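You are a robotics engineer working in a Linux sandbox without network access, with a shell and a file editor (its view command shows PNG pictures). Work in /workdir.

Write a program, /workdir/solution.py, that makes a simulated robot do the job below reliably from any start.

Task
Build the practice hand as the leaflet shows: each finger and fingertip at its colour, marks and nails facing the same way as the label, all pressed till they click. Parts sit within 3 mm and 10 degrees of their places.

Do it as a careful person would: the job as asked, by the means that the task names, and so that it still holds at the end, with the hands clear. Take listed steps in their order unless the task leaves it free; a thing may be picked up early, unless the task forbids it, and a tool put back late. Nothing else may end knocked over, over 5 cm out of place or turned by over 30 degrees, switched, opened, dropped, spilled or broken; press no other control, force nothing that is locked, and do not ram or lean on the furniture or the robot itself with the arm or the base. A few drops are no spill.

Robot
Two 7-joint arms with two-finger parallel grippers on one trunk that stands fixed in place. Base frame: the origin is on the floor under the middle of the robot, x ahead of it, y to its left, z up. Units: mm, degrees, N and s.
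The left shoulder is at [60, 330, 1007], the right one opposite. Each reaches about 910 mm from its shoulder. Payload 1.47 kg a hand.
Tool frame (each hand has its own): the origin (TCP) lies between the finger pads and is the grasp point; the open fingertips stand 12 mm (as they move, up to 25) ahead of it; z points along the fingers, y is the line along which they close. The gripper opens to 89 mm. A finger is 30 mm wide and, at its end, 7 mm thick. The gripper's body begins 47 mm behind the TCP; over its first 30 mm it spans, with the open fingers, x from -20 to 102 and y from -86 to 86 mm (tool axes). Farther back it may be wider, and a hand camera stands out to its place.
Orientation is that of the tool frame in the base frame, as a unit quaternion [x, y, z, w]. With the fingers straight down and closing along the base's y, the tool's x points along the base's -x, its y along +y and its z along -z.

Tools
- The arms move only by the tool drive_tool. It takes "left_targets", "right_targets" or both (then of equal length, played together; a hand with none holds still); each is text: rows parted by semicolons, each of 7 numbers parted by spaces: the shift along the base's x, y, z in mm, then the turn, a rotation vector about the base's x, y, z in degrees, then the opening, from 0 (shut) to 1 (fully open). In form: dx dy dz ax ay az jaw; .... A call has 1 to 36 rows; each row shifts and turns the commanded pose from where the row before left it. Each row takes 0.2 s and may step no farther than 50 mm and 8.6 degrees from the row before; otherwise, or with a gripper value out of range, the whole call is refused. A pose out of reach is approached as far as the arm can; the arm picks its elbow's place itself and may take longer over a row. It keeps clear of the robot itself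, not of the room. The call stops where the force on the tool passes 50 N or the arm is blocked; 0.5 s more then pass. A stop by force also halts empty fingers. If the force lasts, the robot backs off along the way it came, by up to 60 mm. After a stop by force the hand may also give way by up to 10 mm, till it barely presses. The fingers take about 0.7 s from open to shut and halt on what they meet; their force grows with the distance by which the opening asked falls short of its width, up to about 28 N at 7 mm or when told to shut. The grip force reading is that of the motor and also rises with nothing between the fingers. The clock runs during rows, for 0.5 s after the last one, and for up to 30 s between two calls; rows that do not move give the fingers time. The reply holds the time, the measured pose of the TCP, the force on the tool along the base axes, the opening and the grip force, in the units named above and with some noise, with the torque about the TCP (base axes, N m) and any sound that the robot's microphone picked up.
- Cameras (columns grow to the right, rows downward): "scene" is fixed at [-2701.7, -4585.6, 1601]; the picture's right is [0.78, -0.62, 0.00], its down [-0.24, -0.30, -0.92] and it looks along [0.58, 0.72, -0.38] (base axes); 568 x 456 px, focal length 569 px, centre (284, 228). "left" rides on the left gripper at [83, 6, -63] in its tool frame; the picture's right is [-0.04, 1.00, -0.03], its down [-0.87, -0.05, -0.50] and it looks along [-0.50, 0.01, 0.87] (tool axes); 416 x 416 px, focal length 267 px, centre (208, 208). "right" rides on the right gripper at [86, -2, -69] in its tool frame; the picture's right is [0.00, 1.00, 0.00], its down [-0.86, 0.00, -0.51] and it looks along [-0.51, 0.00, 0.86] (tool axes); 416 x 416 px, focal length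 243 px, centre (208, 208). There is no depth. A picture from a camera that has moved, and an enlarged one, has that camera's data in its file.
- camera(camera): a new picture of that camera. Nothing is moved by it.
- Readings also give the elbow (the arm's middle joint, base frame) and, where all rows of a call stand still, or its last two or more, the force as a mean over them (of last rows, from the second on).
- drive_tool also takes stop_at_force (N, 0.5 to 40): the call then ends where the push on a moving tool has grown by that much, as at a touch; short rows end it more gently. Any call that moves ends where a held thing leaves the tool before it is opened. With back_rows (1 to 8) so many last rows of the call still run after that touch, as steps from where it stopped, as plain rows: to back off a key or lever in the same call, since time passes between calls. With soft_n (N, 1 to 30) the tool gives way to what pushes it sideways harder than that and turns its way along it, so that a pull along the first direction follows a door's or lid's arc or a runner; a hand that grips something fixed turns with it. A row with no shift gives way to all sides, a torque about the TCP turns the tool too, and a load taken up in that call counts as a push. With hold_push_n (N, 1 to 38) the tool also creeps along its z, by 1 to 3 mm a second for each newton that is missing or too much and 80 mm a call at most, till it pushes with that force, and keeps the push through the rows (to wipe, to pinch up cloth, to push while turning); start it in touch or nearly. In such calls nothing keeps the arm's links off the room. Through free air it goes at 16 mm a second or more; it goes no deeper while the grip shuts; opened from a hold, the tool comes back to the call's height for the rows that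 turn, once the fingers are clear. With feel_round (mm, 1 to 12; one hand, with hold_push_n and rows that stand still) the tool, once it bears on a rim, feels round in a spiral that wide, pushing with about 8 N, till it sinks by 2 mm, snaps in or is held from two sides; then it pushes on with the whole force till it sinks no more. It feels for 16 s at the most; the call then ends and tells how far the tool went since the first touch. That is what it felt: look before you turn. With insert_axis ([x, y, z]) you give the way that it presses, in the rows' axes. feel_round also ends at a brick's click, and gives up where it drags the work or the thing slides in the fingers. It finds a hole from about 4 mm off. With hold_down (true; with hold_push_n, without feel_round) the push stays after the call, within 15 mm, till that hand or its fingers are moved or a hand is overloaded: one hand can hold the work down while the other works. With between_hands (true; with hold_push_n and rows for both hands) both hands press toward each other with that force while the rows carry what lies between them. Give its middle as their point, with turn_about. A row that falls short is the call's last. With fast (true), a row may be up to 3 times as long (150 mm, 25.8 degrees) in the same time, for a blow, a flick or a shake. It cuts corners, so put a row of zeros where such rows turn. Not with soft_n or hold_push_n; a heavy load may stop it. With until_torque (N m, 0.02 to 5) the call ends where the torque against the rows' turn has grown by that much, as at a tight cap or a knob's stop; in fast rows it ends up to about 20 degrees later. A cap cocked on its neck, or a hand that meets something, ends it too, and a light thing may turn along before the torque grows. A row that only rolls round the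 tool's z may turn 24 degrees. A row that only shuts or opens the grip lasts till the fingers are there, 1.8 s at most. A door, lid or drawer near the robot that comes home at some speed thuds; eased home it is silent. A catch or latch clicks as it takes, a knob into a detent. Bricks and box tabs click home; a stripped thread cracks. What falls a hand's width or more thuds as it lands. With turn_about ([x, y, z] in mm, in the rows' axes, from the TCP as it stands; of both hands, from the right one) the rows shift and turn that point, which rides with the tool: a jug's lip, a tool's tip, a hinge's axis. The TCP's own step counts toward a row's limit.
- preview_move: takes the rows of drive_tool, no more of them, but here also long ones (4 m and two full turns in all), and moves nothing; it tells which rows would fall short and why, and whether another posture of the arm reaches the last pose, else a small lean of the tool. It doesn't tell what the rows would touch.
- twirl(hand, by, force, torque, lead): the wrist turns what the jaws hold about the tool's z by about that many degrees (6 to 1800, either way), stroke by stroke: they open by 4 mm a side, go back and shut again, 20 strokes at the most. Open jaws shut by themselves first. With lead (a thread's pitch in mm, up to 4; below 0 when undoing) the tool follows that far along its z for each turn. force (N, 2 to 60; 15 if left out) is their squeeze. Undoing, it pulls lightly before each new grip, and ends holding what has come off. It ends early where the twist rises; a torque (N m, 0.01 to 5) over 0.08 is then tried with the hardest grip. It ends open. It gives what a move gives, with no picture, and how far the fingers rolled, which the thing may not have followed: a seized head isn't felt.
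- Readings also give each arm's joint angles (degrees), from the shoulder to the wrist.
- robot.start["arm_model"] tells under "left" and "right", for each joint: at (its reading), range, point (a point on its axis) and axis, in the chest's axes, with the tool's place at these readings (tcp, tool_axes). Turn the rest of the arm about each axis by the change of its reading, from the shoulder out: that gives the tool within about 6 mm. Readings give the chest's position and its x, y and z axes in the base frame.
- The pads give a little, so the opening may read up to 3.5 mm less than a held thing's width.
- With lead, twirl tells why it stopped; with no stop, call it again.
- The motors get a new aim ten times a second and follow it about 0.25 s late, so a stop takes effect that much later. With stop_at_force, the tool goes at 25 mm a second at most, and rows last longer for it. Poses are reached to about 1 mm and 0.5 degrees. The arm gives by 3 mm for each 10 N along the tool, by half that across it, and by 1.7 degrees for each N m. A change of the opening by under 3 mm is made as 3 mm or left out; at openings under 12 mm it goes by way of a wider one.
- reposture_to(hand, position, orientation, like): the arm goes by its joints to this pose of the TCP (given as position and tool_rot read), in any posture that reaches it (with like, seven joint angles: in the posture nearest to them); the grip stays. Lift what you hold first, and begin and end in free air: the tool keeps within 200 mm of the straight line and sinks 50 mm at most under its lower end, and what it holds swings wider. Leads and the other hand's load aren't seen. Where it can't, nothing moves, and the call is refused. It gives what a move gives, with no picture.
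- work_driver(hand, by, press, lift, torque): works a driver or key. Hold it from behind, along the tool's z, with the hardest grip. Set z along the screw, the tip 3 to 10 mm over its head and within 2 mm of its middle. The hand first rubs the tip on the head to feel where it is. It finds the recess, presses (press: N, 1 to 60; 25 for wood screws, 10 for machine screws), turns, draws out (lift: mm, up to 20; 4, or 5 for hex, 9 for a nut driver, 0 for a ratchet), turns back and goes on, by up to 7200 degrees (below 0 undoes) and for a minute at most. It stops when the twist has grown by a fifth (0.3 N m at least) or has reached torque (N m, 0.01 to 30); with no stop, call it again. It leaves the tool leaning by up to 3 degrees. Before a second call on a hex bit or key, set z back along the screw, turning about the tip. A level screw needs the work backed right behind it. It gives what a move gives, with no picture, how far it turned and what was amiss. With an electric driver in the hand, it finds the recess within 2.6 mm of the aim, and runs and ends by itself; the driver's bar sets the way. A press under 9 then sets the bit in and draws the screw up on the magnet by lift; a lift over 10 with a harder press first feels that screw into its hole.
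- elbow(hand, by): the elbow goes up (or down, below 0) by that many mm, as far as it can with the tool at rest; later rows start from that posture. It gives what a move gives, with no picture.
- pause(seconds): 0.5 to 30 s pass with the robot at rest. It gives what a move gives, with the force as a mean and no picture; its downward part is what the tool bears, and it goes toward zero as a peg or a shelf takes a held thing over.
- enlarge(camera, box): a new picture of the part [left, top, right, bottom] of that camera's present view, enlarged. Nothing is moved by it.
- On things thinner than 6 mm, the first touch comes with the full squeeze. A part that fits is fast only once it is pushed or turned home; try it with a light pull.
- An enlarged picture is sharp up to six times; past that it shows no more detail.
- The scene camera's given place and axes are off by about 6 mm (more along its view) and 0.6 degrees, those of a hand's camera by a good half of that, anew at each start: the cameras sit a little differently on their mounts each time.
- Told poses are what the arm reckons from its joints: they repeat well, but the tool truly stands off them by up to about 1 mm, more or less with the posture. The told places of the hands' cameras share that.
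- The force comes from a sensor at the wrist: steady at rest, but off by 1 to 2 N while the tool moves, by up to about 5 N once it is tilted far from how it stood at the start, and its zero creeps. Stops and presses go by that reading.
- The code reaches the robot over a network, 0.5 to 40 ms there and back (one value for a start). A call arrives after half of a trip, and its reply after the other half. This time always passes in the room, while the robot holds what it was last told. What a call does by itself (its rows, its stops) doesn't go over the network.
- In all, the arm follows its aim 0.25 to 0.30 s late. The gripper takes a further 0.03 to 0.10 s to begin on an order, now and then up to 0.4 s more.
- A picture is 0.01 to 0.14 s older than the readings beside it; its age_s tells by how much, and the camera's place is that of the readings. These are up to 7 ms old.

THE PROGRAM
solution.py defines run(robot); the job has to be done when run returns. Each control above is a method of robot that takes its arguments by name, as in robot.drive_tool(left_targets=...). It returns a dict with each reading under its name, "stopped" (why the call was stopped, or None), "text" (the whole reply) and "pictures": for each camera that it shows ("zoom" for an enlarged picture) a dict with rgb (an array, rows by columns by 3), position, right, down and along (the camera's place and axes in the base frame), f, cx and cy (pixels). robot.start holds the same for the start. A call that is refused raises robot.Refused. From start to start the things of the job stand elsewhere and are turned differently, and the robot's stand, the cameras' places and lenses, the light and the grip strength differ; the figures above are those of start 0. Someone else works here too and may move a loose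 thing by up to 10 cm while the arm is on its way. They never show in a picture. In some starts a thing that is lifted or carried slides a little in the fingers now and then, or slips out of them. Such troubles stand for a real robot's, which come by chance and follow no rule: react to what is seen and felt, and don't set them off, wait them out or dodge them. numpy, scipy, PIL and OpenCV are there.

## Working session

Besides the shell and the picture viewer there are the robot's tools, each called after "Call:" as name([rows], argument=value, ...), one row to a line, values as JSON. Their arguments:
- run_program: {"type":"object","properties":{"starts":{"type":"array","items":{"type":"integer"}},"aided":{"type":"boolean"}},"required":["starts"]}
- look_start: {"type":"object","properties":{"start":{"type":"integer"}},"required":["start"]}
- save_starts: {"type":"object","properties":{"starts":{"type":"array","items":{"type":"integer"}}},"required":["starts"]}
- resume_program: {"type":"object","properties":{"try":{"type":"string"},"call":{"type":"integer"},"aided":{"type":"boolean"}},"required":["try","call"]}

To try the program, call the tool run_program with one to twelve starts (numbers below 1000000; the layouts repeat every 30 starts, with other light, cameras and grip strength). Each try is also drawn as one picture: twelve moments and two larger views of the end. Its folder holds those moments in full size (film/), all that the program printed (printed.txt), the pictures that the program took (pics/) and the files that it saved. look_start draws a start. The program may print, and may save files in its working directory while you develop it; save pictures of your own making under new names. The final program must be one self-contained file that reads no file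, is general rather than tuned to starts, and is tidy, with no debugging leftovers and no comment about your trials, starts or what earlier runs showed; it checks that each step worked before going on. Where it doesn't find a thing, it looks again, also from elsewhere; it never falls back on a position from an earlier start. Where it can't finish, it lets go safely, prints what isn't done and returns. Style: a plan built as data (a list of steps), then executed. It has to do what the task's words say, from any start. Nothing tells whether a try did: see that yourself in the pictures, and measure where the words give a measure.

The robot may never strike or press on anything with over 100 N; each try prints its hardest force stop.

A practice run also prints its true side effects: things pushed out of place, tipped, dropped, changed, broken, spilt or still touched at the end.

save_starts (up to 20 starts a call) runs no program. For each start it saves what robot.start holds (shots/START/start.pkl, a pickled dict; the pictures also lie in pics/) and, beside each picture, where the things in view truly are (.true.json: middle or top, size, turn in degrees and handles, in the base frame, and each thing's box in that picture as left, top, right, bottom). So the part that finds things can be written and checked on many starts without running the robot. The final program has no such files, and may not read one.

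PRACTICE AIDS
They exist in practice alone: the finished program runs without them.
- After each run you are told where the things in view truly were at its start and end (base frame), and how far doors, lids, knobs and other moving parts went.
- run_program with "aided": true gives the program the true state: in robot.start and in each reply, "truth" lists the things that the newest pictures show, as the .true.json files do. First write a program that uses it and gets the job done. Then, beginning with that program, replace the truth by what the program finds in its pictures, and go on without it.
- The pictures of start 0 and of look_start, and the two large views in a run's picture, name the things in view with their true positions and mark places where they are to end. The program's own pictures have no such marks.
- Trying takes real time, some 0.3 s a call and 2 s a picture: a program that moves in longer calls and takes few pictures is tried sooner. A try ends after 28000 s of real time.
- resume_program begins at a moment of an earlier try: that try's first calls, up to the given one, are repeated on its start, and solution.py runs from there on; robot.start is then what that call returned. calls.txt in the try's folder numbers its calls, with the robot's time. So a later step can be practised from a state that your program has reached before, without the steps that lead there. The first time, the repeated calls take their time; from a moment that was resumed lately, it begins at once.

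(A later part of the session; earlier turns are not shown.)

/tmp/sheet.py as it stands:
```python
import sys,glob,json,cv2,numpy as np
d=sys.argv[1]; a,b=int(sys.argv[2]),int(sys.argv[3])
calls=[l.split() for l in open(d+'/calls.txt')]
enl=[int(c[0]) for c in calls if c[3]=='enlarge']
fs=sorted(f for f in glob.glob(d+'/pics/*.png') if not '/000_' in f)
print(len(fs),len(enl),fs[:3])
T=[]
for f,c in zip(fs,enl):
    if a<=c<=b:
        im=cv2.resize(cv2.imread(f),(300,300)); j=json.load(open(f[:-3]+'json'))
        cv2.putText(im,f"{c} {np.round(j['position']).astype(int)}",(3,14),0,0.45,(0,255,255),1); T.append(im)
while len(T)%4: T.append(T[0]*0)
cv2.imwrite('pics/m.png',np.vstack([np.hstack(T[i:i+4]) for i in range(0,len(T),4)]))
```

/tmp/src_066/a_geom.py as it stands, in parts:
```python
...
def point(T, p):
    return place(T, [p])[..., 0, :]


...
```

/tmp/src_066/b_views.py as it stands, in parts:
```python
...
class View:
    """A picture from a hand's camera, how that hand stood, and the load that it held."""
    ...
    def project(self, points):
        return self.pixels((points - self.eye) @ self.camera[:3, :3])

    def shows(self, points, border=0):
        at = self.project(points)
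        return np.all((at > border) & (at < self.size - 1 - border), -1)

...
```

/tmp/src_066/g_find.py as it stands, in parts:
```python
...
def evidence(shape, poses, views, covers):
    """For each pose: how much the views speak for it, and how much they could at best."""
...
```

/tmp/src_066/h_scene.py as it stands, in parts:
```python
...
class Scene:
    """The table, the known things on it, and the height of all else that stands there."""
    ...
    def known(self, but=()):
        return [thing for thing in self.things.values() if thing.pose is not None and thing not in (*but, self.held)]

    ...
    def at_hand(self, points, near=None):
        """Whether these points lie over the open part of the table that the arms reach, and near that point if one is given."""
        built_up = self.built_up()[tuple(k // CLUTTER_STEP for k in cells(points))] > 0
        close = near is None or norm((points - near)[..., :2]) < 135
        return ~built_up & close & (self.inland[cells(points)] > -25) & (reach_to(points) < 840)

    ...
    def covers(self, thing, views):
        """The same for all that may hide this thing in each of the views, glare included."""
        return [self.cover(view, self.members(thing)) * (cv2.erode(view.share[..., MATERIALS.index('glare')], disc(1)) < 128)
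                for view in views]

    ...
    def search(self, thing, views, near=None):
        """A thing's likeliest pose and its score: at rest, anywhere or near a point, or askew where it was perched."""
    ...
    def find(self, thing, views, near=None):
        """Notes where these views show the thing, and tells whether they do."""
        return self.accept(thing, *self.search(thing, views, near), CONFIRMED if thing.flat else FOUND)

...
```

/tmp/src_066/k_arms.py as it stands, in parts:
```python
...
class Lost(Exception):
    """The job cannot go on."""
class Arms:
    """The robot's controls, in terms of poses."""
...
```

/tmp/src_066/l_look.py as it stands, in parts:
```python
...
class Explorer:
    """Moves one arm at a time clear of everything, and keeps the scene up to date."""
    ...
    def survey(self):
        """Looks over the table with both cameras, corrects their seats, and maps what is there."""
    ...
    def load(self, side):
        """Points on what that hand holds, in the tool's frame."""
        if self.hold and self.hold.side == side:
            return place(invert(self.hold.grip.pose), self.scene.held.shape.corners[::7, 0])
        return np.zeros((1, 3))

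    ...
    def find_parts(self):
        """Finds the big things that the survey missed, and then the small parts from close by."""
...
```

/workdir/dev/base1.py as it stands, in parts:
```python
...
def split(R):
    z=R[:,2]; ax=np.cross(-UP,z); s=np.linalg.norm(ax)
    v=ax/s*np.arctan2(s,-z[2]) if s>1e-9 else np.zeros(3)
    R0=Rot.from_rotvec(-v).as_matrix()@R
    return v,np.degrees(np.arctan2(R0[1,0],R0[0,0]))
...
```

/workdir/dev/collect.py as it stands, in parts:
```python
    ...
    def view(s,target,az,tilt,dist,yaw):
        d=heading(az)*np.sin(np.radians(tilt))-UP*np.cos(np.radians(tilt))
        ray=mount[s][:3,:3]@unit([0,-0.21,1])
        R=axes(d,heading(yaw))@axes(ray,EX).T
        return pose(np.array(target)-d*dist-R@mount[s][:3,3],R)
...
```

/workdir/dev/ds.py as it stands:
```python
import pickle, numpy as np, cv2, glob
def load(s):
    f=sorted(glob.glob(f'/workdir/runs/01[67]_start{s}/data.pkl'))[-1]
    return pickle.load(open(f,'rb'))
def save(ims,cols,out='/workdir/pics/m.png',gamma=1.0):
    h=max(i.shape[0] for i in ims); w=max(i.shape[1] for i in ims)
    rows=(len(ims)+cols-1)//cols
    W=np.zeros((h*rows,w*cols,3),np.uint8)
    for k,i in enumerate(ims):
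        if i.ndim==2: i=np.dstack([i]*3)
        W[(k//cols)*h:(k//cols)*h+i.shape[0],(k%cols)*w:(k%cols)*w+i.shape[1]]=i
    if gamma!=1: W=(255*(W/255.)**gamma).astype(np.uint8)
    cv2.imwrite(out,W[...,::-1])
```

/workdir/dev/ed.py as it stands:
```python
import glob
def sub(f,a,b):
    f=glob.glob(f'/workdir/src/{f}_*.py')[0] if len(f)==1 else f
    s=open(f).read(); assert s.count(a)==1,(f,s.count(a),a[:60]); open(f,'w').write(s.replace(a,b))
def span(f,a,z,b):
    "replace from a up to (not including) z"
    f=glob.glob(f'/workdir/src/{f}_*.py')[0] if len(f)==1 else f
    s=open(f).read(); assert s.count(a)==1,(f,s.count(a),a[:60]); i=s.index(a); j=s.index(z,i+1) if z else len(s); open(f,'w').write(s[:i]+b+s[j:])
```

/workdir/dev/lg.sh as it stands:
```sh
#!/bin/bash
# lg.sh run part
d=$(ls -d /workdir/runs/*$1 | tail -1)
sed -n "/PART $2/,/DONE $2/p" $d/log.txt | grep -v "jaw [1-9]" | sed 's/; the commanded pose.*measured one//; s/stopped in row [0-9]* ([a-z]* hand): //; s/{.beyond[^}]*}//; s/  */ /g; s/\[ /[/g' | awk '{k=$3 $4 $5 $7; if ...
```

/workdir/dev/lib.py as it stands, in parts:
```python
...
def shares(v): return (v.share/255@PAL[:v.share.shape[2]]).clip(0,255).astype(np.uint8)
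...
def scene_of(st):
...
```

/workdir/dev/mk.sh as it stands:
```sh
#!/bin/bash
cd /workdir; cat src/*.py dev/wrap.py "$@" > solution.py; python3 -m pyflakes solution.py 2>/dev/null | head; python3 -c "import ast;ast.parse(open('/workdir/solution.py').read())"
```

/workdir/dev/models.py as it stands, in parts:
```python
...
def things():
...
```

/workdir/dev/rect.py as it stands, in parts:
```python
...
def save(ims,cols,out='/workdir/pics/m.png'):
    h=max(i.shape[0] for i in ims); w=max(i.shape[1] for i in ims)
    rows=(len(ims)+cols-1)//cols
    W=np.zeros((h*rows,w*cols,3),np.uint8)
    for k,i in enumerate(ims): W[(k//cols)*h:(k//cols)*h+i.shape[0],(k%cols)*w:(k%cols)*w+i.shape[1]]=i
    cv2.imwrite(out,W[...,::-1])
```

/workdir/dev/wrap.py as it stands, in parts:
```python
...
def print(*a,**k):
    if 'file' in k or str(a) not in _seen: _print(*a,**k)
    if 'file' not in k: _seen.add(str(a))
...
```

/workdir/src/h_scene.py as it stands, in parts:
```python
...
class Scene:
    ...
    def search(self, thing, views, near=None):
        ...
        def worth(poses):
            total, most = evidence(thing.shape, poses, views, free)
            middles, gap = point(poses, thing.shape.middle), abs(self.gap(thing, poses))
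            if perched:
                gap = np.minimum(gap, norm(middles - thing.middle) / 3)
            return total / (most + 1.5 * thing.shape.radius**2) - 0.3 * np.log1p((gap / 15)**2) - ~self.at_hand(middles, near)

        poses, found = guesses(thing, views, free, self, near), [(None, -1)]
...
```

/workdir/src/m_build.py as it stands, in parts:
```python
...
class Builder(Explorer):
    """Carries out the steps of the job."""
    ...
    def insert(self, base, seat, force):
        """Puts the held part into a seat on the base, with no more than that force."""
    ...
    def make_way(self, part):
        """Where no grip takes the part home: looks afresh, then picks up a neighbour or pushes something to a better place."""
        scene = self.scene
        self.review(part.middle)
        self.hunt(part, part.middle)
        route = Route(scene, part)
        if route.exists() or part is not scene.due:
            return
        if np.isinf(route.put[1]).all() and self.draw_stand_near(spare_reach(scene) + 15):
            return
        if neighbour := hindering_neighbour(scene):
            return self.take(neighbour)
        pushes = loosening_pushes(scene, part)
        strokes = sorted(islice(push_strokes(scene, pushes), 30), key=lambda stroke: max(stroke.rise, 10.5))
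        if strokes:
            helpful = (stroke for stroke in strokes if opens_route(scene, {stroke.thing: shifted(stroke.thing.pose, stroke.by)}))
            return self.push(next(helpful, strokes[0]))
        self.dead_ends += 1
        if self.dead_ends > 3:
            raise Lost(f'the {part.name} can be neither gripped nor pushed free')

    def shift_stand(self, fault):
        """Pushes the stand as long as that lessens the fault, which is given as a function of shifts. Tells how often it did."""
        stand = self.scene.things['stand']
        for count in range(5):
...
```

```bash
cd /workdir && sed -n 1,60p dev/lib.py
```

```text
import glob, sys, pickle, time, os
sys.path.insert(0,'/workdir/dev')
_src=''.join(open(f).read() for f in sorted(glob.glob('/workdir/src/*.py')))
open(f'/tmp/cat_{os.getpid()}.py','w').write(_src)
exec(compile(_src,f'/tmp/cat_{os.getpid()}.py','exec'))
from ds import load, save
np.set_printoptions(precision=2,suppress=True,linewidth=170)
STARTS=list(range(10))+list(range(40,50))
def mkviews(d):
    out=[]
    for p in d['pics']:
        v=View(p['pic'],p['side'],p['tool'],p['opening']); v.name=p['name']; out.append(v)
    return out
def prep(s,cal=True):
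    d=load(s); V=mkviews(d); z=d['truth']['practice hand stand']['foot_top_z'][0]
    Z=[v for v in V if v.name!='start' and (v.name!='wide' or s>=10)]
    W={sd:table_colour([v for v in Z if v.side==sd and not v.name.startswith('close')],z) for sd in SIDES}
    W0={sd:table_colour([v for v in V if v.side==sd and v.name=='wide'],z) for sd in SIDES}
    if cal:
        c,z=pickle.load(open('/workdir/dev/cal.pkl','rb'))[s]
        for v in V: v.camera=v.told@c[v.side]
    for v in V[2:]: classified(v,(W if v in Z else W0)[v.side],z)
    return d['truth'],V[2:],z
PAL=np.array([(255,0,0),(255,220,0),(0,200,180),(150,0,255),(255,0,200),(255,255,200),(0,90,255),(0,200,0),(0,0,0),(0,0,0),(0,0,0),(70,70,70),(0,0,0)],float)
def shares(v): return (v.share/255@PAL[:v.share.shape[2]]).clip(0,255).astype(np.uint8)
def fingers(o): return boxes_shape(finger_boxes(o))
FAR=np.full((416,416),1e5)
def draw(view,items,scale=2,crop=None,gamma=0.75):
    im=cv2.resize((255*(view.rgb/255)**gamma).astype(np.uint8),None,fx=scale,fy=scale,interpolation=cv2.INTER_CUBIC); pts=[]
    for sh,T in items:
        o=outline(view,sh,T,FAR,3000)
        for p in o.at: im[int((p[1]+.5)*scale),int((p[0]+.5)*scale)]=(0,255,0); 
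        pts.append(o.at)
    if crop:
        pts=np.concatenate(pts)
        if len(pts)<5: return np.zeros((crop,crop,3),np.uint8)
        c=(pts.min(0)+pts.max(0))/2*scale; c=np.clip(c,crop/2,416*scale-crop/2).astype(int)-crop//2
        im=im[c[1]:c[1]+crop,c[0]:c[0]+crop]
    return im
TN={'leaflet':'practice hand leaflet','rack':'pink parts board','stand':'practice hand stand','palm':'plastic palm','palm board':'grey parts board','red finger':'plastic thumb','yellow finger':'plastic index finger','teal finger':'plastic long finger','purple finger':'plastic ring finger','pink finger':'plastic little finger',**{c+' tip':c+' fingertip' for c in COLOURS}}
TRUTHS=pickle.load(open('/workdir/dev/truths.pkl','rb'))
def truth(s): return TRUTHS[s%30 if s%30<10 else s%30+30]
def inst(s): return pickle.load(open(f'/workdir/dev/inst_{s%30 if s%30<10 else s%30+30}.pkl','rb'))
def wide(s):
    f=sorted(glob.glob(f'/workdir/runs/01[79]_start{s}/data.pkl'))[-1]
    V=[v for v in mkviews(pickle.load(open(f,'rb'))) if v.name=='wide']
    cf=f'/tmp/cal_{s}.pkl'
    for sd in SIDES:
        own=[v for v in V if v.side==sd]; W=table_colour(own,760)
        for v in own: classified(v,W,760)
    if not os.path.exists(cf): r=calibrate(V,760); pickle.dump(r,open(cf,'wb'))
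    c,z=pickle.load(open(cf,'rb'))
    for v in V: v.camera=v.told@c[v.side]
    return V,z
def show_relief(S):
    h=S.relief()-S.table
    im=cv2.applyColorMap((np.sqrt(h.clip(0,280)/280)*255).astype(np.uint8),cv2.COLORMAP_TURBO)[...,::-1].copy()
    im[abs(S.inland)<1.5]=255
    return cv2.resize(im[::-1,::-1],None,fx=.5,fy=.5,interpolation=cv2.INTER_AREA)
def rundir(r):
```

```bash
cd /workdir && export OMP_NUM_THREADS=1 && sed -n 60,120p dev/lib.py; cat > dev/replay.py <<'E'
from lib import *
import json
class Fake:
    Refused=KeyError
    def __init__(s,d):
        n=d.split('start')[-1]; s.start=pickle.load(open(f'/workdir/shots/{n}/start.pkl','rb'))
        s.fs=sorted(f for f in glob.glob(d+'/pics/*.png') if '/000_' not in f); s.k=0
    def enlarge(s,camera,box):
        f=s.fs[s.k]; s.k+=1; j=json.load(open(f[:-3]+'json')); j['rgb']=cv2.imread(f)[...,::-1]
        return dict(pictures=dict(zoom=j))
def builder(d):
    Arms.drive=lambda *a,**k: None; Arms.reposture=lambda *a,**k: True
    def trav(s,side,*a,**k): s.busy=side
    Explorer.travel=trav
    B=Builder(Fake(d)); B.survey(); return B
def verbose():
    se,ac=Scene.settle,Scene.accept
    def settle(s,th,T,views,*a,**k):
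        r=se(s,th,T,views,*a,**k)
        if th.name in WATCH: print('    cand',th.name,point(r[0],th.shape.middle).round(),'%.2f'%r[1],len(views),'views')
        return r
    def accept(s,th,T,q,l):
        print('accept',th.name,None if T is None else point(T,th.shape.middle).round(),'%.2f'%q); return ac(s,th,T,q,l)
    Scene.settle,Scene.accept=settle,accept
WATCH=[]
E
cat > /tmp/r1.py <<'E'
import sys; sys.path.insert(0,'dev')
from replay import *
WATCH.append('teal tip'); verbose()
B=builder('runs/068_start327'); B.find_parts()
E
time python3 /tmp/r1.py
```

```text
def rundir(r):
    return sorted(glob.glob(f'/workdir/runs/{r}*'))[-1] if '_' in r else sorted(glob.glob(f'/workdir/runs/*_start{r}'))[-1]
def scene_of(st):
    S=Scene(st['table'])
    for n,(T,f) in st['things'].items():
        if n in S.things: S.things[n].pose,S.things[n].fitted=T,f
    S.held=st['held'] and S.things[st['held']]; S.clutter=st['clutter'].astype(np.float32)
    if 'litter' in st: S.litter=cv2.imdecode(st['litter'],0).astype(np.float32)
    a,b,c=st['inland']; g=lattice(*map(range,(ZONE[1]-ZONE[0]).astype(int))).reshape(*(ZONE[1]-ZONE[0]).astype(int),2)
    S.inland=(a+g[...,0]*(b-a)/100+g[...,1]*(c-a)/100).astype(np.float32)
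    return S
def getv(r,n):
    d=pickle.load(open(f'{rundir(r)}/v{n:03d}.pkl','rb')); st=d.get('state')
    if st is None: st=pickle.load(open(f'{rundir(r)}/v009.pkl','rb'))['state']
    v=classified(View(d['pic'],d['side'],d['tool'],d['opening'],st['correction'][d['side']]),st['white'][d['side']],st['table']); v.n=n
    S=scene_of(st); v.st=st
    if st['hold']: v.load=[replace(S.held,pose=v.tool@invert(st['hold'][1]))]
    return v,S
def sheet_of(r,ns,cols=4,scale=1,over=True):
    ims=[]
    for n in ns:
        v,S=getv(r,n)
        im=draw(v,[(t.shape,t.pose) for t in S.known()+v.load if v.glimpses(t.middle,t.shape.radius)] if over else [],scale)
        cv2.putText(im,str(n),(4,18),0,.6,(255,255,0),2); ims.append(im)
    save(ims,cols)
def _d(A,B):
    D=invert(A)@B
    with np.printoptions(precision=1): return 'd%s r%s'%(D[:3,3],rotvec(D[:3,:3]))
accept rack [ 602. -207.  771.] 0.59
accept stand [680.  11. 786.] 0.69
accept palm [729. 150. 783.] 0.86
accept palm board [696. 232. 765.] 0.73
accept red finger [ 609. -358.  773.] 0.76
accept yellow finger [ 696. -110.  773.] 0.69
accept teal finger [ 650. -302.  809.] 0.63
accept purple finger [ 637. -153.  806.] 0.64
accept pink finger [ 669. -205.  776.] 0.70
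accept red tip [ 525. -228.  776.] 0.51
accept yellow tip [ 568. -332.  785.] 0.64
    cand teal tip [819. 178. 771.] 0.40 1 views
    cand teal tip [826. 179. 769.] 0.44 1 views
    cand teal tip [823. 172. 773.] 0.30 1 views
    cand teal tip [828. 177. 771.] 0.40 1 views
accept teal tip [826. 179. 769.] 0.44
accept purple tip [ 572. -142.  776.] 0.69
accept pink tip [ 520. -140.  775.] 0.52
accept red finger [ 609. -358.  773.] 0.76
accept yellow finger [ 696. -110.  773.] 0.74
accept teal finger [ 650. -302.  809.] 0.62
accept purple finger [ 637. -153.  806.] 0.64
accept pink finger [ 669. -205.  777.] 0.70
accept red tip [ 525. -228.  776.] 0.52
accept yellow tip [ 568. -333.  785.] 0.65
    cand teal tip [828. 178. 770.] 0.46 1 views
    cand teal tip [827. 175. 770.] 0.33 1 views
    cand teal tip [815. 165. 772.] 0.20 1 views
    cand teal tip [813. 167. 771.] 0.44 1 views
accept teal tip [828. 178. 770.] 0.46
accept purple tip [ 572. -142.  776.] 0.68
accept pink tip [ 520. -140.  776.] 0.52
accept rack [ 602. -207.  771.] 0.53
real	1m5.988s
user	1m5.391s
sys	0m0.466s
```

```bash
cd /workdir && export OMP_NUM_THREADS=1 && cat > /tmp/r2.py <<'E'
import sys; sys.path.insert(0,'dev')
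from replay import *
import replay,lib
V=[]
lk=Explorer.look
def look(s,*a): v=lk(s,*a); V.append(v); return v
Explorer.look=look
B=builder('runs/068_start327'); B.find_parts(); S=B.scene
st=dict(table=S.table,things={n:(t.pose,t.fitted) for n,t in S.things.items()},held=None,clutter=S.clutter,litter=cv2.imencode('.png',np.maximum(S.litter,S.brushes).astype(np.uint8))[1],inland=(S.inland[0,0],S.inland[100,0],S.inland[0,100]))
pickle.dump((st,[v.__dict__ for v in V]),open('/tmp/f327.pkl','wb'))
WATCH.append('teal tip'); verbose()
th=S.things['teal tip']; G=th.pose
S.find(th,V,np.array([608,-188,770.]))
cov=S.covers(th,V)
for T in G,th.pose:
    t,m=evidence(th.shape,T[None],V,cov); print(t,m,t/(m+1.5*th.shape.radius**2))
ims=[]
for v in V:
    c=v.project(th.middle).astype(int).clip(35,380); f=lambda a: cv2.resize(a[c[1]-35:c[1]+35,c[0]-35:c[0]+35],(200,200),interpolation=0)
    ims.append(np.vstack([f(v.rgb),f(shares(v))]))
save(ims,6)
E
python3 /tmp/r2.py
```

```text
    cand teal tip [ 608. -188.  776.] 0.60 6 views
accept teal tip [ 608. -188.  776.] 0.60
[318.84] [915.53] [0.2]
[1710.27] [4070.1] [0.36]
```

View /workdir/pics/m.png

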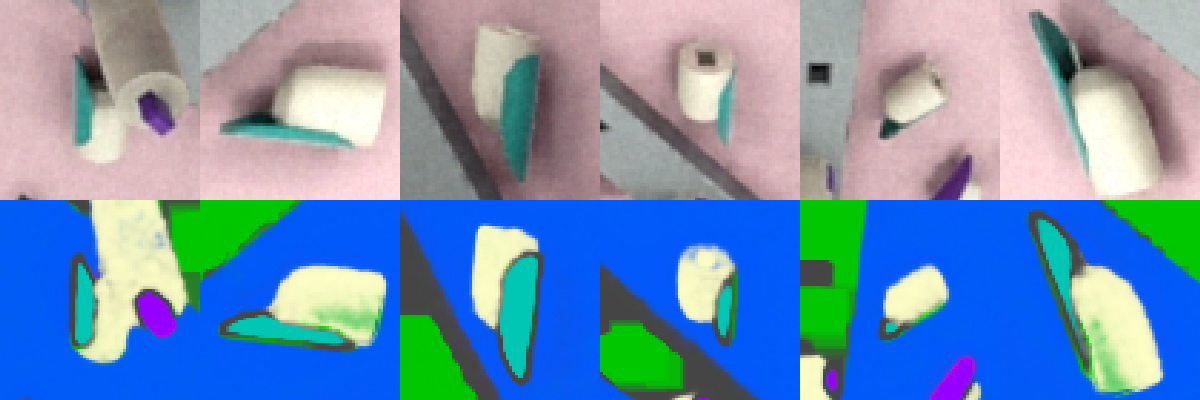

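```bash
cd /workdir && export OMP_NUM_THREADS=1 && cat > /tmp/r3.py <<'E'
import sys; sys.path.insert(0,'dev')
from replay import *
d='runs/068_start327'
B=builder(d); B.find_parts(); S=B.scene
enl=[int(l.split()[0]) for l in open(d+'/calls.txt') if 'enlarge' in l]
S.things['palm'].pose=S.things['palm'].home
def views(cs):
    out=[]
    for c in cs:
        B.arms.robot.k=enl.index(c); out.append(B.look('left',None))
    return out
th=S.things['teal tip']; G=th.pose
for cs in (359,361,363,365),(367,369,371),(385,387,389),(400,402,404),(367,369),(400,404):
    V=views(cs); c=S.settle(th,G,V,S.covers(th,V),trust=.015); G=c[0]
    r={n:S.search(S.things[n],V,np.array([812,182,770.])) for n in S.things if S.things[n].round}
    print(cs,'confirm %.2f'%c[1],{n:round(float(q),2) for n,(T,q) in r.items() if q>0},flush=True)
E
python3 /tmp/r3.py
```

```text
(359, 361, 363, 365) confirm 0.31 {}
(367, 369, 371) confirm 0.29 {}
(385, 387, 389) confirm 0.30 {}
(400, 402, 404) confirm 0.37 {}
(367, 369) confirm 0.41 {}
(400, 404) confirm 0.34 {}
```

```bash
cd /workdir && python3 - <<'E'
import glob,json,numpy as np,cv2
d='runs/068_start326'
enl=[int(l.split()[0]) for l in open(d+'/calls.txt') if 'enlarge' in l]
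fs=sorted(f for f in glob.glob(d+'/pics/*.json') if not '/000_' in f)
g=np.stack(np.meshgrid(np.arange(900,660,-1.2),np.arange(240,0,-1.2),[762],indexing='ij'),-1)[:,:,0]
T=[]
for f,c in zip(fs,enl):
    j=json.load(open(f)); L=(g-j['position'])@np.array([j['right'],j['down'],j['along']]).T
    at=(L[...,:2]/np.maximum(L[...,2:],1)*j['f']+[j['cx'],j['cy']]).astype(np.float32)
    if ((at>0)&(at<416)).all(-1)[60:140,60:140].mean()>.5:
        im=cv2.remap(cv2.imread(f[:-4]+'png'),at,None,1); cv2.putText(im,str(c),(3,14),0,.5,(0,255,255),2); T.append(im)
print(len(T)); T=T[::max(1,len(T)//30+ (len(T)>30))] if len(T)>35 else T
while len(T)%7: T.append(T[0]*0)
cv2.imwrite('pics/m.png',np.vstack([np.hstack(T[i:i+7]) for i in range(0,len(T),7)]))
E
```

```text
26
```

View /workdir/pics/m.png

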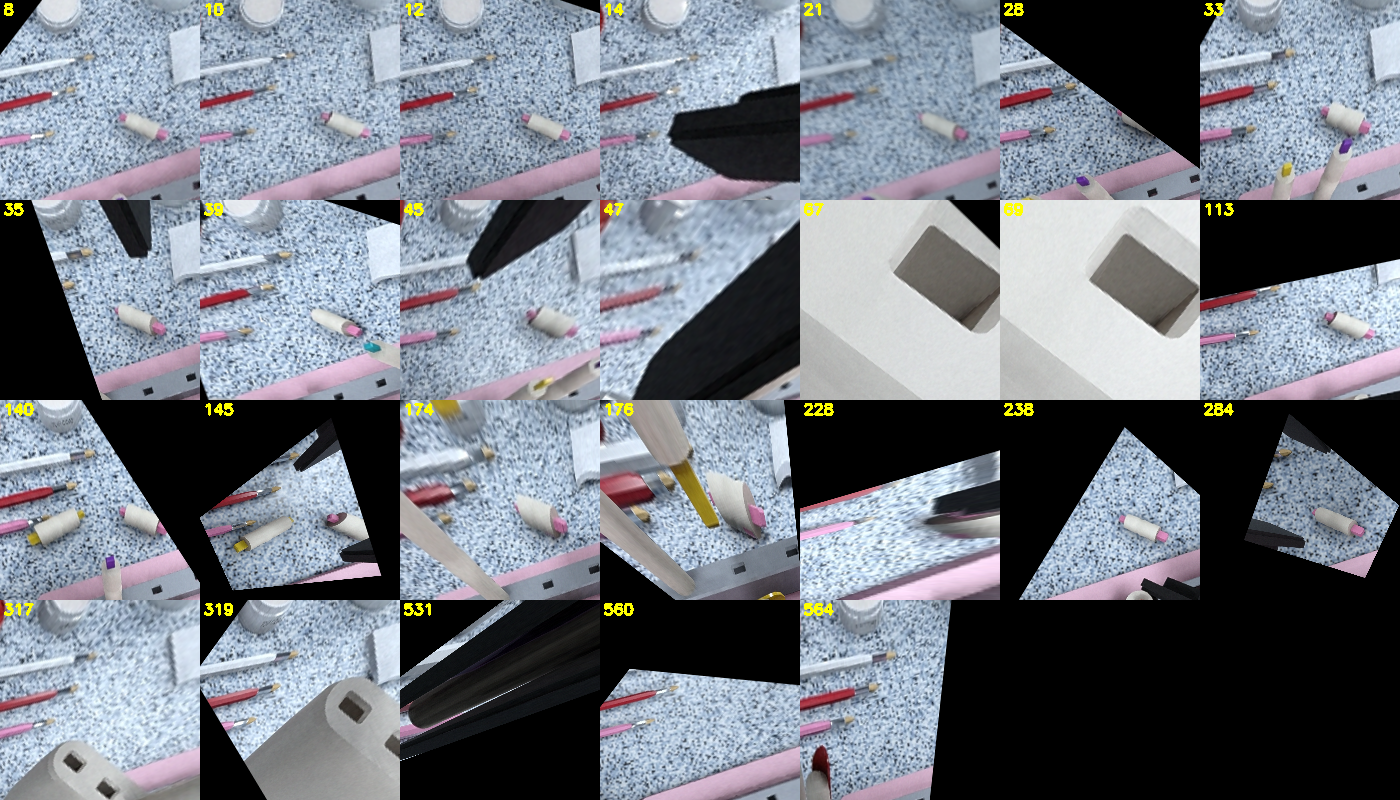

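```bash
cd /workdir && python3 /tmp/sheet.py runs/068_start326 100 162
```

```text
114 114 ['runs/068_start326/pics/010_zoom.png', 'runs/068_start326/pics/013_zoom.png', 'runs/068_start326/pics/015_zoom.png']
```

View /workdir/pics/m.png

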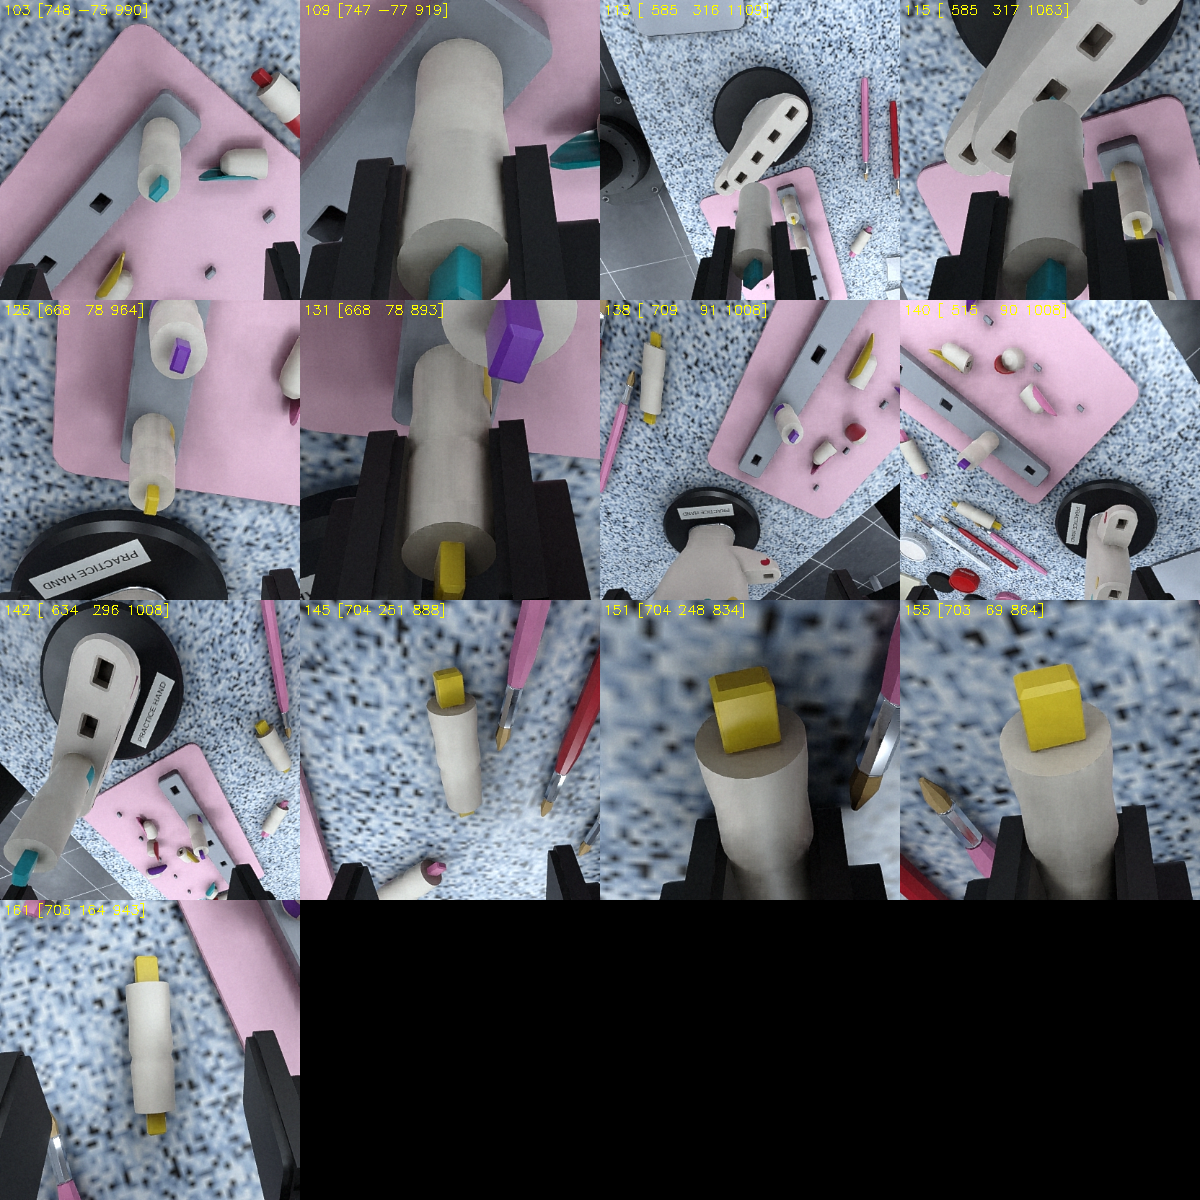

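```bash
cd /workdir && for d in runs/06[1-5]_*; do n=$(sed -n "/PART palm/,/DONE palm/p" $d/log.txt | grep -c "would not go in"); e=$(sed -n "/PART palm/,/DONE palm/p" $d/log.txt | grep inhand | sed -n 2p | sed 's/.*inhand//'); f=$(sed -n "/PART palm/,/DONE palm/p" $d/log.txt | grep -i "feel" | grep -i "round\|spiral\|since" | wc -l); echo "$(basename $d) $n $f $e"; done | awk '$2>0 || NR%6==0' | cut -c1-120; dev/lg.sh 065_start192 palm | cut -c1-150 | head -70
```

```text
062_start154 0 0  v23 0.58 d[0.1 0.2 0. ] r[ 0.3  0.1 -0.4] err[-1  1 -1]
062_start161 0 0  v18 0.45 d[0.3 0.3 0.4] r[ 0.2  0.2 -0. ] err[ 0  1 -1]
063_start164 1 0  v41 0.40 d[-0.5 -4.   0.3] r[-1.4 -0.4 -7.3] err[-4 -3  2]
063_start167 0 0  v23 0.70 d[-0.   0.2  0. ] r[0.4 0.  0.1] err[ 0 -1 -1]
063_start174 0 0  v23 0.68 d[0.1 6.8 1.8] r[16.5  0.3 -0.3] err[0 0 2]
064_start181 0 0  v24 0.54 d[-0.  -0.   0.1] r[ 0.1  0.1 -0.1] err[ 0  0 -1]
064_start187 0 0  v23 0.67 d[0.  0.4 0.2] r[ 0.4 -0.   0.2] err[ 1  0 -1]
065_start190 2 0  v30 0.30 d[3.5 1.2 4.2] r[-0.  -2.8 10.6] err[-8  0  2]
065_start192 4 0  v24 0.39 d[ 2.3 -8.7  2.5] r[-6.  -2.  -8.3] err[1 1 1]
065_start193 0 0  v18 0.46 d[2.  0.5 2. ] r[ 0.2 -1.8  0.2] err[0 0 1]
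065_start199 0 0  v21 0.47 d[ 0.3 -0.2  0.6] r[-0.1 -0.3 -0.1] err[0 1 0]
102 c37 PART palm
102 c37 HUNT stand [640.3 282.9 777.8]
151 c44 see v17 stand 0.60 d[0.4 -0.2 -0.3] r[-0. 0. 0.2] 
151 c44 HUNT palm [543.5 430. 776. ]
164 c50 see v20 palm 0.73 d[0.4 0.5 -0.6] r[1.1 -0.6 -1.4] err[0 0 0]
164 c50 grip left w56 lean 42 twist -10 padend [-0. -0.6 4. ] total 25.1
168 c52 see v21 palm 0.68 d[-0.1 0. -0.4] r[0. 0.2 -0. ] err[1 0 0]
177 c55 feel -1.8 off [1.3 0.6 -1.8] F [-0.7 1.3 1.7]
180 c57 jaw 0 -> 56.0 F [-0.9 1.6 1.4]
180 c58 inhand v22 0.37 d[-0. 0. 0.3] r[0.2 0.5 -0.4] err[0 0 0]
183 c60 next stand [640.2 282.5 778.4] z[0 0 100] yaw113 lean 52 twist -151 cam low
183 c61 REPOSTURE [2 9 -9 133 107 13 -111] got [-1 9 -6 133 107 13 -112] [579.2, 414.4, 862.9] 
185 c62 REPOSTURE [-3 7 -9 134 85 22 -91] got [-4 7 -7 134 85 22 -91] [579.5, 413.6, 876.5] 
186 c63 REPOSTURE [-6 9 -9 130 63 32 -71] got [-6 9 -10 130 64 32 -71] [579.2, 414.7, 876.1] 
188 c64 REPOSTURE [-9 11 -7 124 42 40 -51] got [-9 11 -8 124 42 40 -51] [579.4, 414.4, 876.1] 
189 c65 REPOSTURE [-10 14 -4 117 21 46 -30] got [-9 14 -5 117 21 46 -30] [580.2, 413.5, 876.4] 
190 c66 REPOSTURE [-9 16 0 112 0 52 -10] got [-9 16 0 112 0 52 -11] [579.9, 413.7, 876.4] 
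198 c68 see v23 stand 0.38 d[-0. 1.1 -0.6] r[-0. -0. -0.4] 
200 c70 inhand v24 0.39 d[2.3 -8.7 2.5] r[-6. -2. -8.3] err[1 1 1]
200 c70 SETBACK it has shifted in the grip
202 c72 REPOSTURE [15 13 -2 126 -87 33 -65] got [17 13 -4 126 -87 33 -65] [622.0, 273.9, 885.2] 
203 c73 REPOSTURE [15 14 0 121 -64 40 -84] got [16 14 -1 121 -64 40 -84] [622.3, 274.8, 892.8] 
204 c74 REPOSTURE [13 17 1 113 -43 46 -102] got [12 17 2 114 -43 46 -102] [621.7, 274.0, 892.7] 
206 c75 REPOSTURE [10 19 1 106 -21 52 -121] got [8 20 3 106 -22 52 -121] [622.0, 274.3, 892.6] 
207 c76 REPOSTURE [6 22 0 101 0 57 -140] got [4 22 2 101 -1 57 -140] [621.9, 274.4, 893.1] 
208 c76 next stand [641.3 283. 777.8] z[0 0 100] yaw113 lean 46 twist -141 cam low
211 c78 see v25 stand 0.40 d[-0.2 0.4 -0.2] r[-0. -0. 0.5] 
213 c80 inhand v26 0.37 d[0. 1.2 0.3] r[1. 0.6 1.5] err[0 2 1]
217 c82 feel 24.5 off [0.8 0.1 24.5] F [0.1 2.3 1.5]
220 c83 push 6 moved [-0.6 -0.1 -0.5] 0.8deg F [0.2 1.7 4.4] op 56.0
233 c84 push 6 moved [-3.7 -9. 0.1] 0.6deg F [2.3 1.6 4.9] op 56.0
236 c85 push 6 moved [-0.1 0.1 0.1] 0.1deg F [0.7 1.1 4.3] op 56.0
236 c86 see v27 stand 0.28 d[0.1 -0.3 0.3] r[-0. -0. -0.8] 
239 c87 SETBACK it would not go in
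241 c88 next stand [641.3 283.1 777.8] z[0 0 100] yaw112 lean 47 twist -144 cam low
243 c90 see v28 stand 0.40 d[-0.1 0.1 -0.1] r[-0. -0. 0.3] 
245 c92 inhand v29 0.39 d[0.8 -3.5 -0.1] r[-1.8 0.3 -5. ] err[1 3 1]
249 c94 feel 24.3 off [0.6 -0.1 24.3] F [-0.2 2. 1.3]
252 c95 push 6 moved [-0.3 -0.1 -0.5] 0.8deg F [0.3 1.4 4.3] op 56.0
269 c96 push 6 moved [2.1 -0.2 -0.5] 2.2deg F [1.4 3.3 5.4] op 56.0
272 c97 push 6 moved [-0.8 0.2 0.5] 1.3deg F [0.7 2.5 4.4] op 56.0
272 c98 see v30 stand 0.29 d[-0. 0. 0.1] r[0. 0. 0.1] 
275 c99 SETBACK it would not go in
277 c100 next stand [641.4 283.4 777.9] z[0 0 100] yaw113 lean 45 twist -138 cam low
279 c102 see v31 stand 0.38 d[0.3 -0.1 -0.3] r[-0. -0. -0.] 
281 c104 inhand v32 0.38 d[0.8 -0.9 0.2] r[-0.6 -0. -1.2] err[1 3 1]
285 c106 feel 25.2 off [0.2 -0.2 25.2] F [0.3 1.9 1.3]
288 c107 push 6 moved [0.1 -0.2 -0.7] 0.9deg F [0.6 1.5 4.1] op 56.0
305 c108 push 6 moved [-0.4 -1.4 -0.3] 1.3deg F [1.5 1.7 4.5] op 56.0
308 c109 push 6 moved [-0.3 0.2 0. ] 0.5deg F [0.5 2.2 4.7] op 56.0
308 c110 see v33 stand 0.28 d[-0.5 0.1 0.2] r[0. 0. -0.5] 
311 c111 SETBACK it would not go in
313 c112 next stand [641.3 283.5 777.7] z[0 0 100] yaw112 lean 45 twist -137 cam low
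315 c114 see v34 stand 0.35 d[0.3 -0.3 -0.1] r[-0. -0. 0.9] 
317 c116 inhand v35 0.38 d[1. -1.3 0.4] r[-2. -0.4 2.2] err[0 5 2]
321 c118 feel 25.2 off [0.8 0.5 25.2] F [-0.1 1.6 1.1]
324 c119 push 6 moved [-0.9 -0.3 -0.6] 0.9deg F [1.7 1.2 3.3] op 56.0
341 c120 push 6 moved [-1.1 -0.9 0. ] 3.1deg F [0.1 0.6 5.3] op 56.0
344 c121 push 6 moved [0.2 -0.2 0. ] 2.3deg F [-0.6 0.9 4.8] op 56.0
344 c122 see v36 stand 0.27 d[-0.1 0.4 0.2] r[-0. 0. -0.3] 
347 c123 SETBACK it would not go in
349 c124 next spot [647.1 458.4 779.3] z[50 -86 -7] yaw30 lean 52 twist 114 cam high
359 c127 inhand v37 0.41 d[-2. 1.8 -1.1] r[-0.7 0.9 0.6] err[2 1 0]
362 c128 feel 11.0 off [-0.8 0.6 11. ] F [1.8 2.9 -1.8]
363 c129 feel 10.4 off [1.1 0.9 10.4] F [1.9 4. -1.8]
366 c131 HUNT stand [641.5 283.4 776.7]
366 c132 REPOSTURE [23 48 -31 69 -5 80 123] got [23 48 -31 70 -5 80 123] [665.3, 395.4, 887.1] 
367 c133 REPOSTURE [8 37 -15 78 -2 71 120] got [9 38 -16 78 -2 71 119] [665.9, 395.8, 886.6] 
368 c134 REPOSTURE [-6 31 0 88 0 61 116] got [-6 31 0 88 0 61 117] [665.6, 395.0, 886.5] 
383 c141 see v40 stand 0.59 d[0.3 -1.7 0.3] r[-0. 0. 0.] 
```

```bash
cd /workdir && export OMP_NUM_THREADS=1 && python3 - <<'E'
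exec(open('dev/ed.py').read())
sub('h',"""            return total / (most + 1.5 * thing.shape.radius**2) - 0.3 * np.log1p((gap / 15)**2) - ~self.at_hand(middles, near)
""","""            credible = self.at_hand(middles, near)
            if thing.round:
                # In a single view, any patch of the right colour may pass for a small part.
                credible &= sum(view.shows(middles) for view in views) > 1
            return total / (most + 1.5 * thing.shape.radius**2) - 0.3 * np.log1p((gap / 15)**2) - ~credible
""")
sub('m',"""        self.dead_ends += 1
        if self.dead_ends > 3:
            raise Lost(f'the {part.name} can be neither gripped nor pushed free')
""","""        self.dead_ends += 1
        if self.dead_ends > 4:
            raise Lost(f'the {part.name} can be neither gripped nor pushed free')
        if self.dead_ends > 2:
            # Something else may have been taken for the part, so it is to be looked for anew.
            part.pose = None
""")
E
cat > /tmp/r1.py <<'E'
import sys; sys.path.insert(0,'dev')
from replay import *
WATCH.append('teal tip'); verbose()
B=builder('runs/068_start327'); B.find_parts()
E
python3 /tmp/r1.py | grep "tip"; grep -n "due\b\|due\." src/*.py | head -30
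```

```text
accept red tip [ 525. -228.  776.] 0.51
accept yellow tip [ 568. -333.  785.] 0.64
    cand teal tip [ 608. -188.  776.] 0.60 6 views
accept teal tip [ 608. -188.  776.] 0.60
accept purple tip [ 572. -142.  776.] 0.69
accept pink tip [ 520. -140.  775.] 0.53
accept red tip [ 525. -228.  776.] 0.52
accept yellow tip [ 568. -333.  785.] 0.65
    cand teal tip [ 608. -188.  776.] 0.60 6 views
accept teal tip [ 608. -188.  776.] 0.60
accept purple tip [ 572. -142.  776.] 0.69
accept pink tip [ 520. -140.  776.] 0.53
src/h_scene.py:39:        self.inland = self.held = self.due = None
src/j_plan.py:101:    A part that is not yet due only goes out of the way. Tool poses cost more for each time that they have been tried."""
src/j_plan.py:118:        gaps = norm(point(self.stops, part.shape.middle) - scene.due.middle) - part.shape.radius - scene.due.shape.radius
src/j_plan.py:120:        self.rest = np.where(self.kinds == 'home' if part is scene.due else aside, 0, 1000.0)
src/j_plan.py:219:    """Whether the part that is due could be taken home if these things had these poses, or none."""
src/j_plan.py:223:    exists = Route(scene, scene.due).exists()
src/j_plan.py:230:    """A small part that is in the way of the one that is due, and can be taken elsewhere; or None."""
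src/j_plan.py:231:    gaps = {thing: norm(thing.middle - scene.due.middle) - thing.shape.radius - scene.due.shape.radius
src/j_plan.py:232:            for thing in scene.known([scene.due]) if thing.round and not thing.fitted and thing.base.pose is not None}
src/m_build.py:27:        part = self.scene.due = self.scene.things[name]
src/m_build.py:339:        if route.exists() or part is not scene.due:
```

```bash
cd /workdir && export OMP_NUM_THREADS=1 && python3 - <<'E'
exec(open('dev/ed.py').read())
sub('m',"if self.dead_ends > 4:","if self.dead_ends > 5:")
sub('m',"if self.dead_ends > 2:","if self.dead_ends > 3:")
E
cat > /tmp/r4.py <<'E'
import sys; sys.path.insert(0,'dev')
from lib import *
from collections import Counter
C=Counter()
for d in sorted(glob.glob('runs/06[1-5]_*')):
    try:
        st=pickle.load(open(d+'/s_palm.pkl','rb'))
        V=[View(pickle.load(open(f'{d}/v{n:03d}.pkl','rb'))['pic']) for n in range(9,15)]
    except Exception as e: continue
    S=scene_of(st)
    for t in S.known():
        if t.round:
            n=int(sum(v.shows(t.middle) for v in V)); C[n]+=1
            if n<2: print(d,t.name,t.middle)
print(sorted(C.items()))
E
python3 /tmp/r4.py; dev/mk.sh
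```

```text
[(2, 1), (3, 30), (4, 163), (5, 167), (6, 119)]
```

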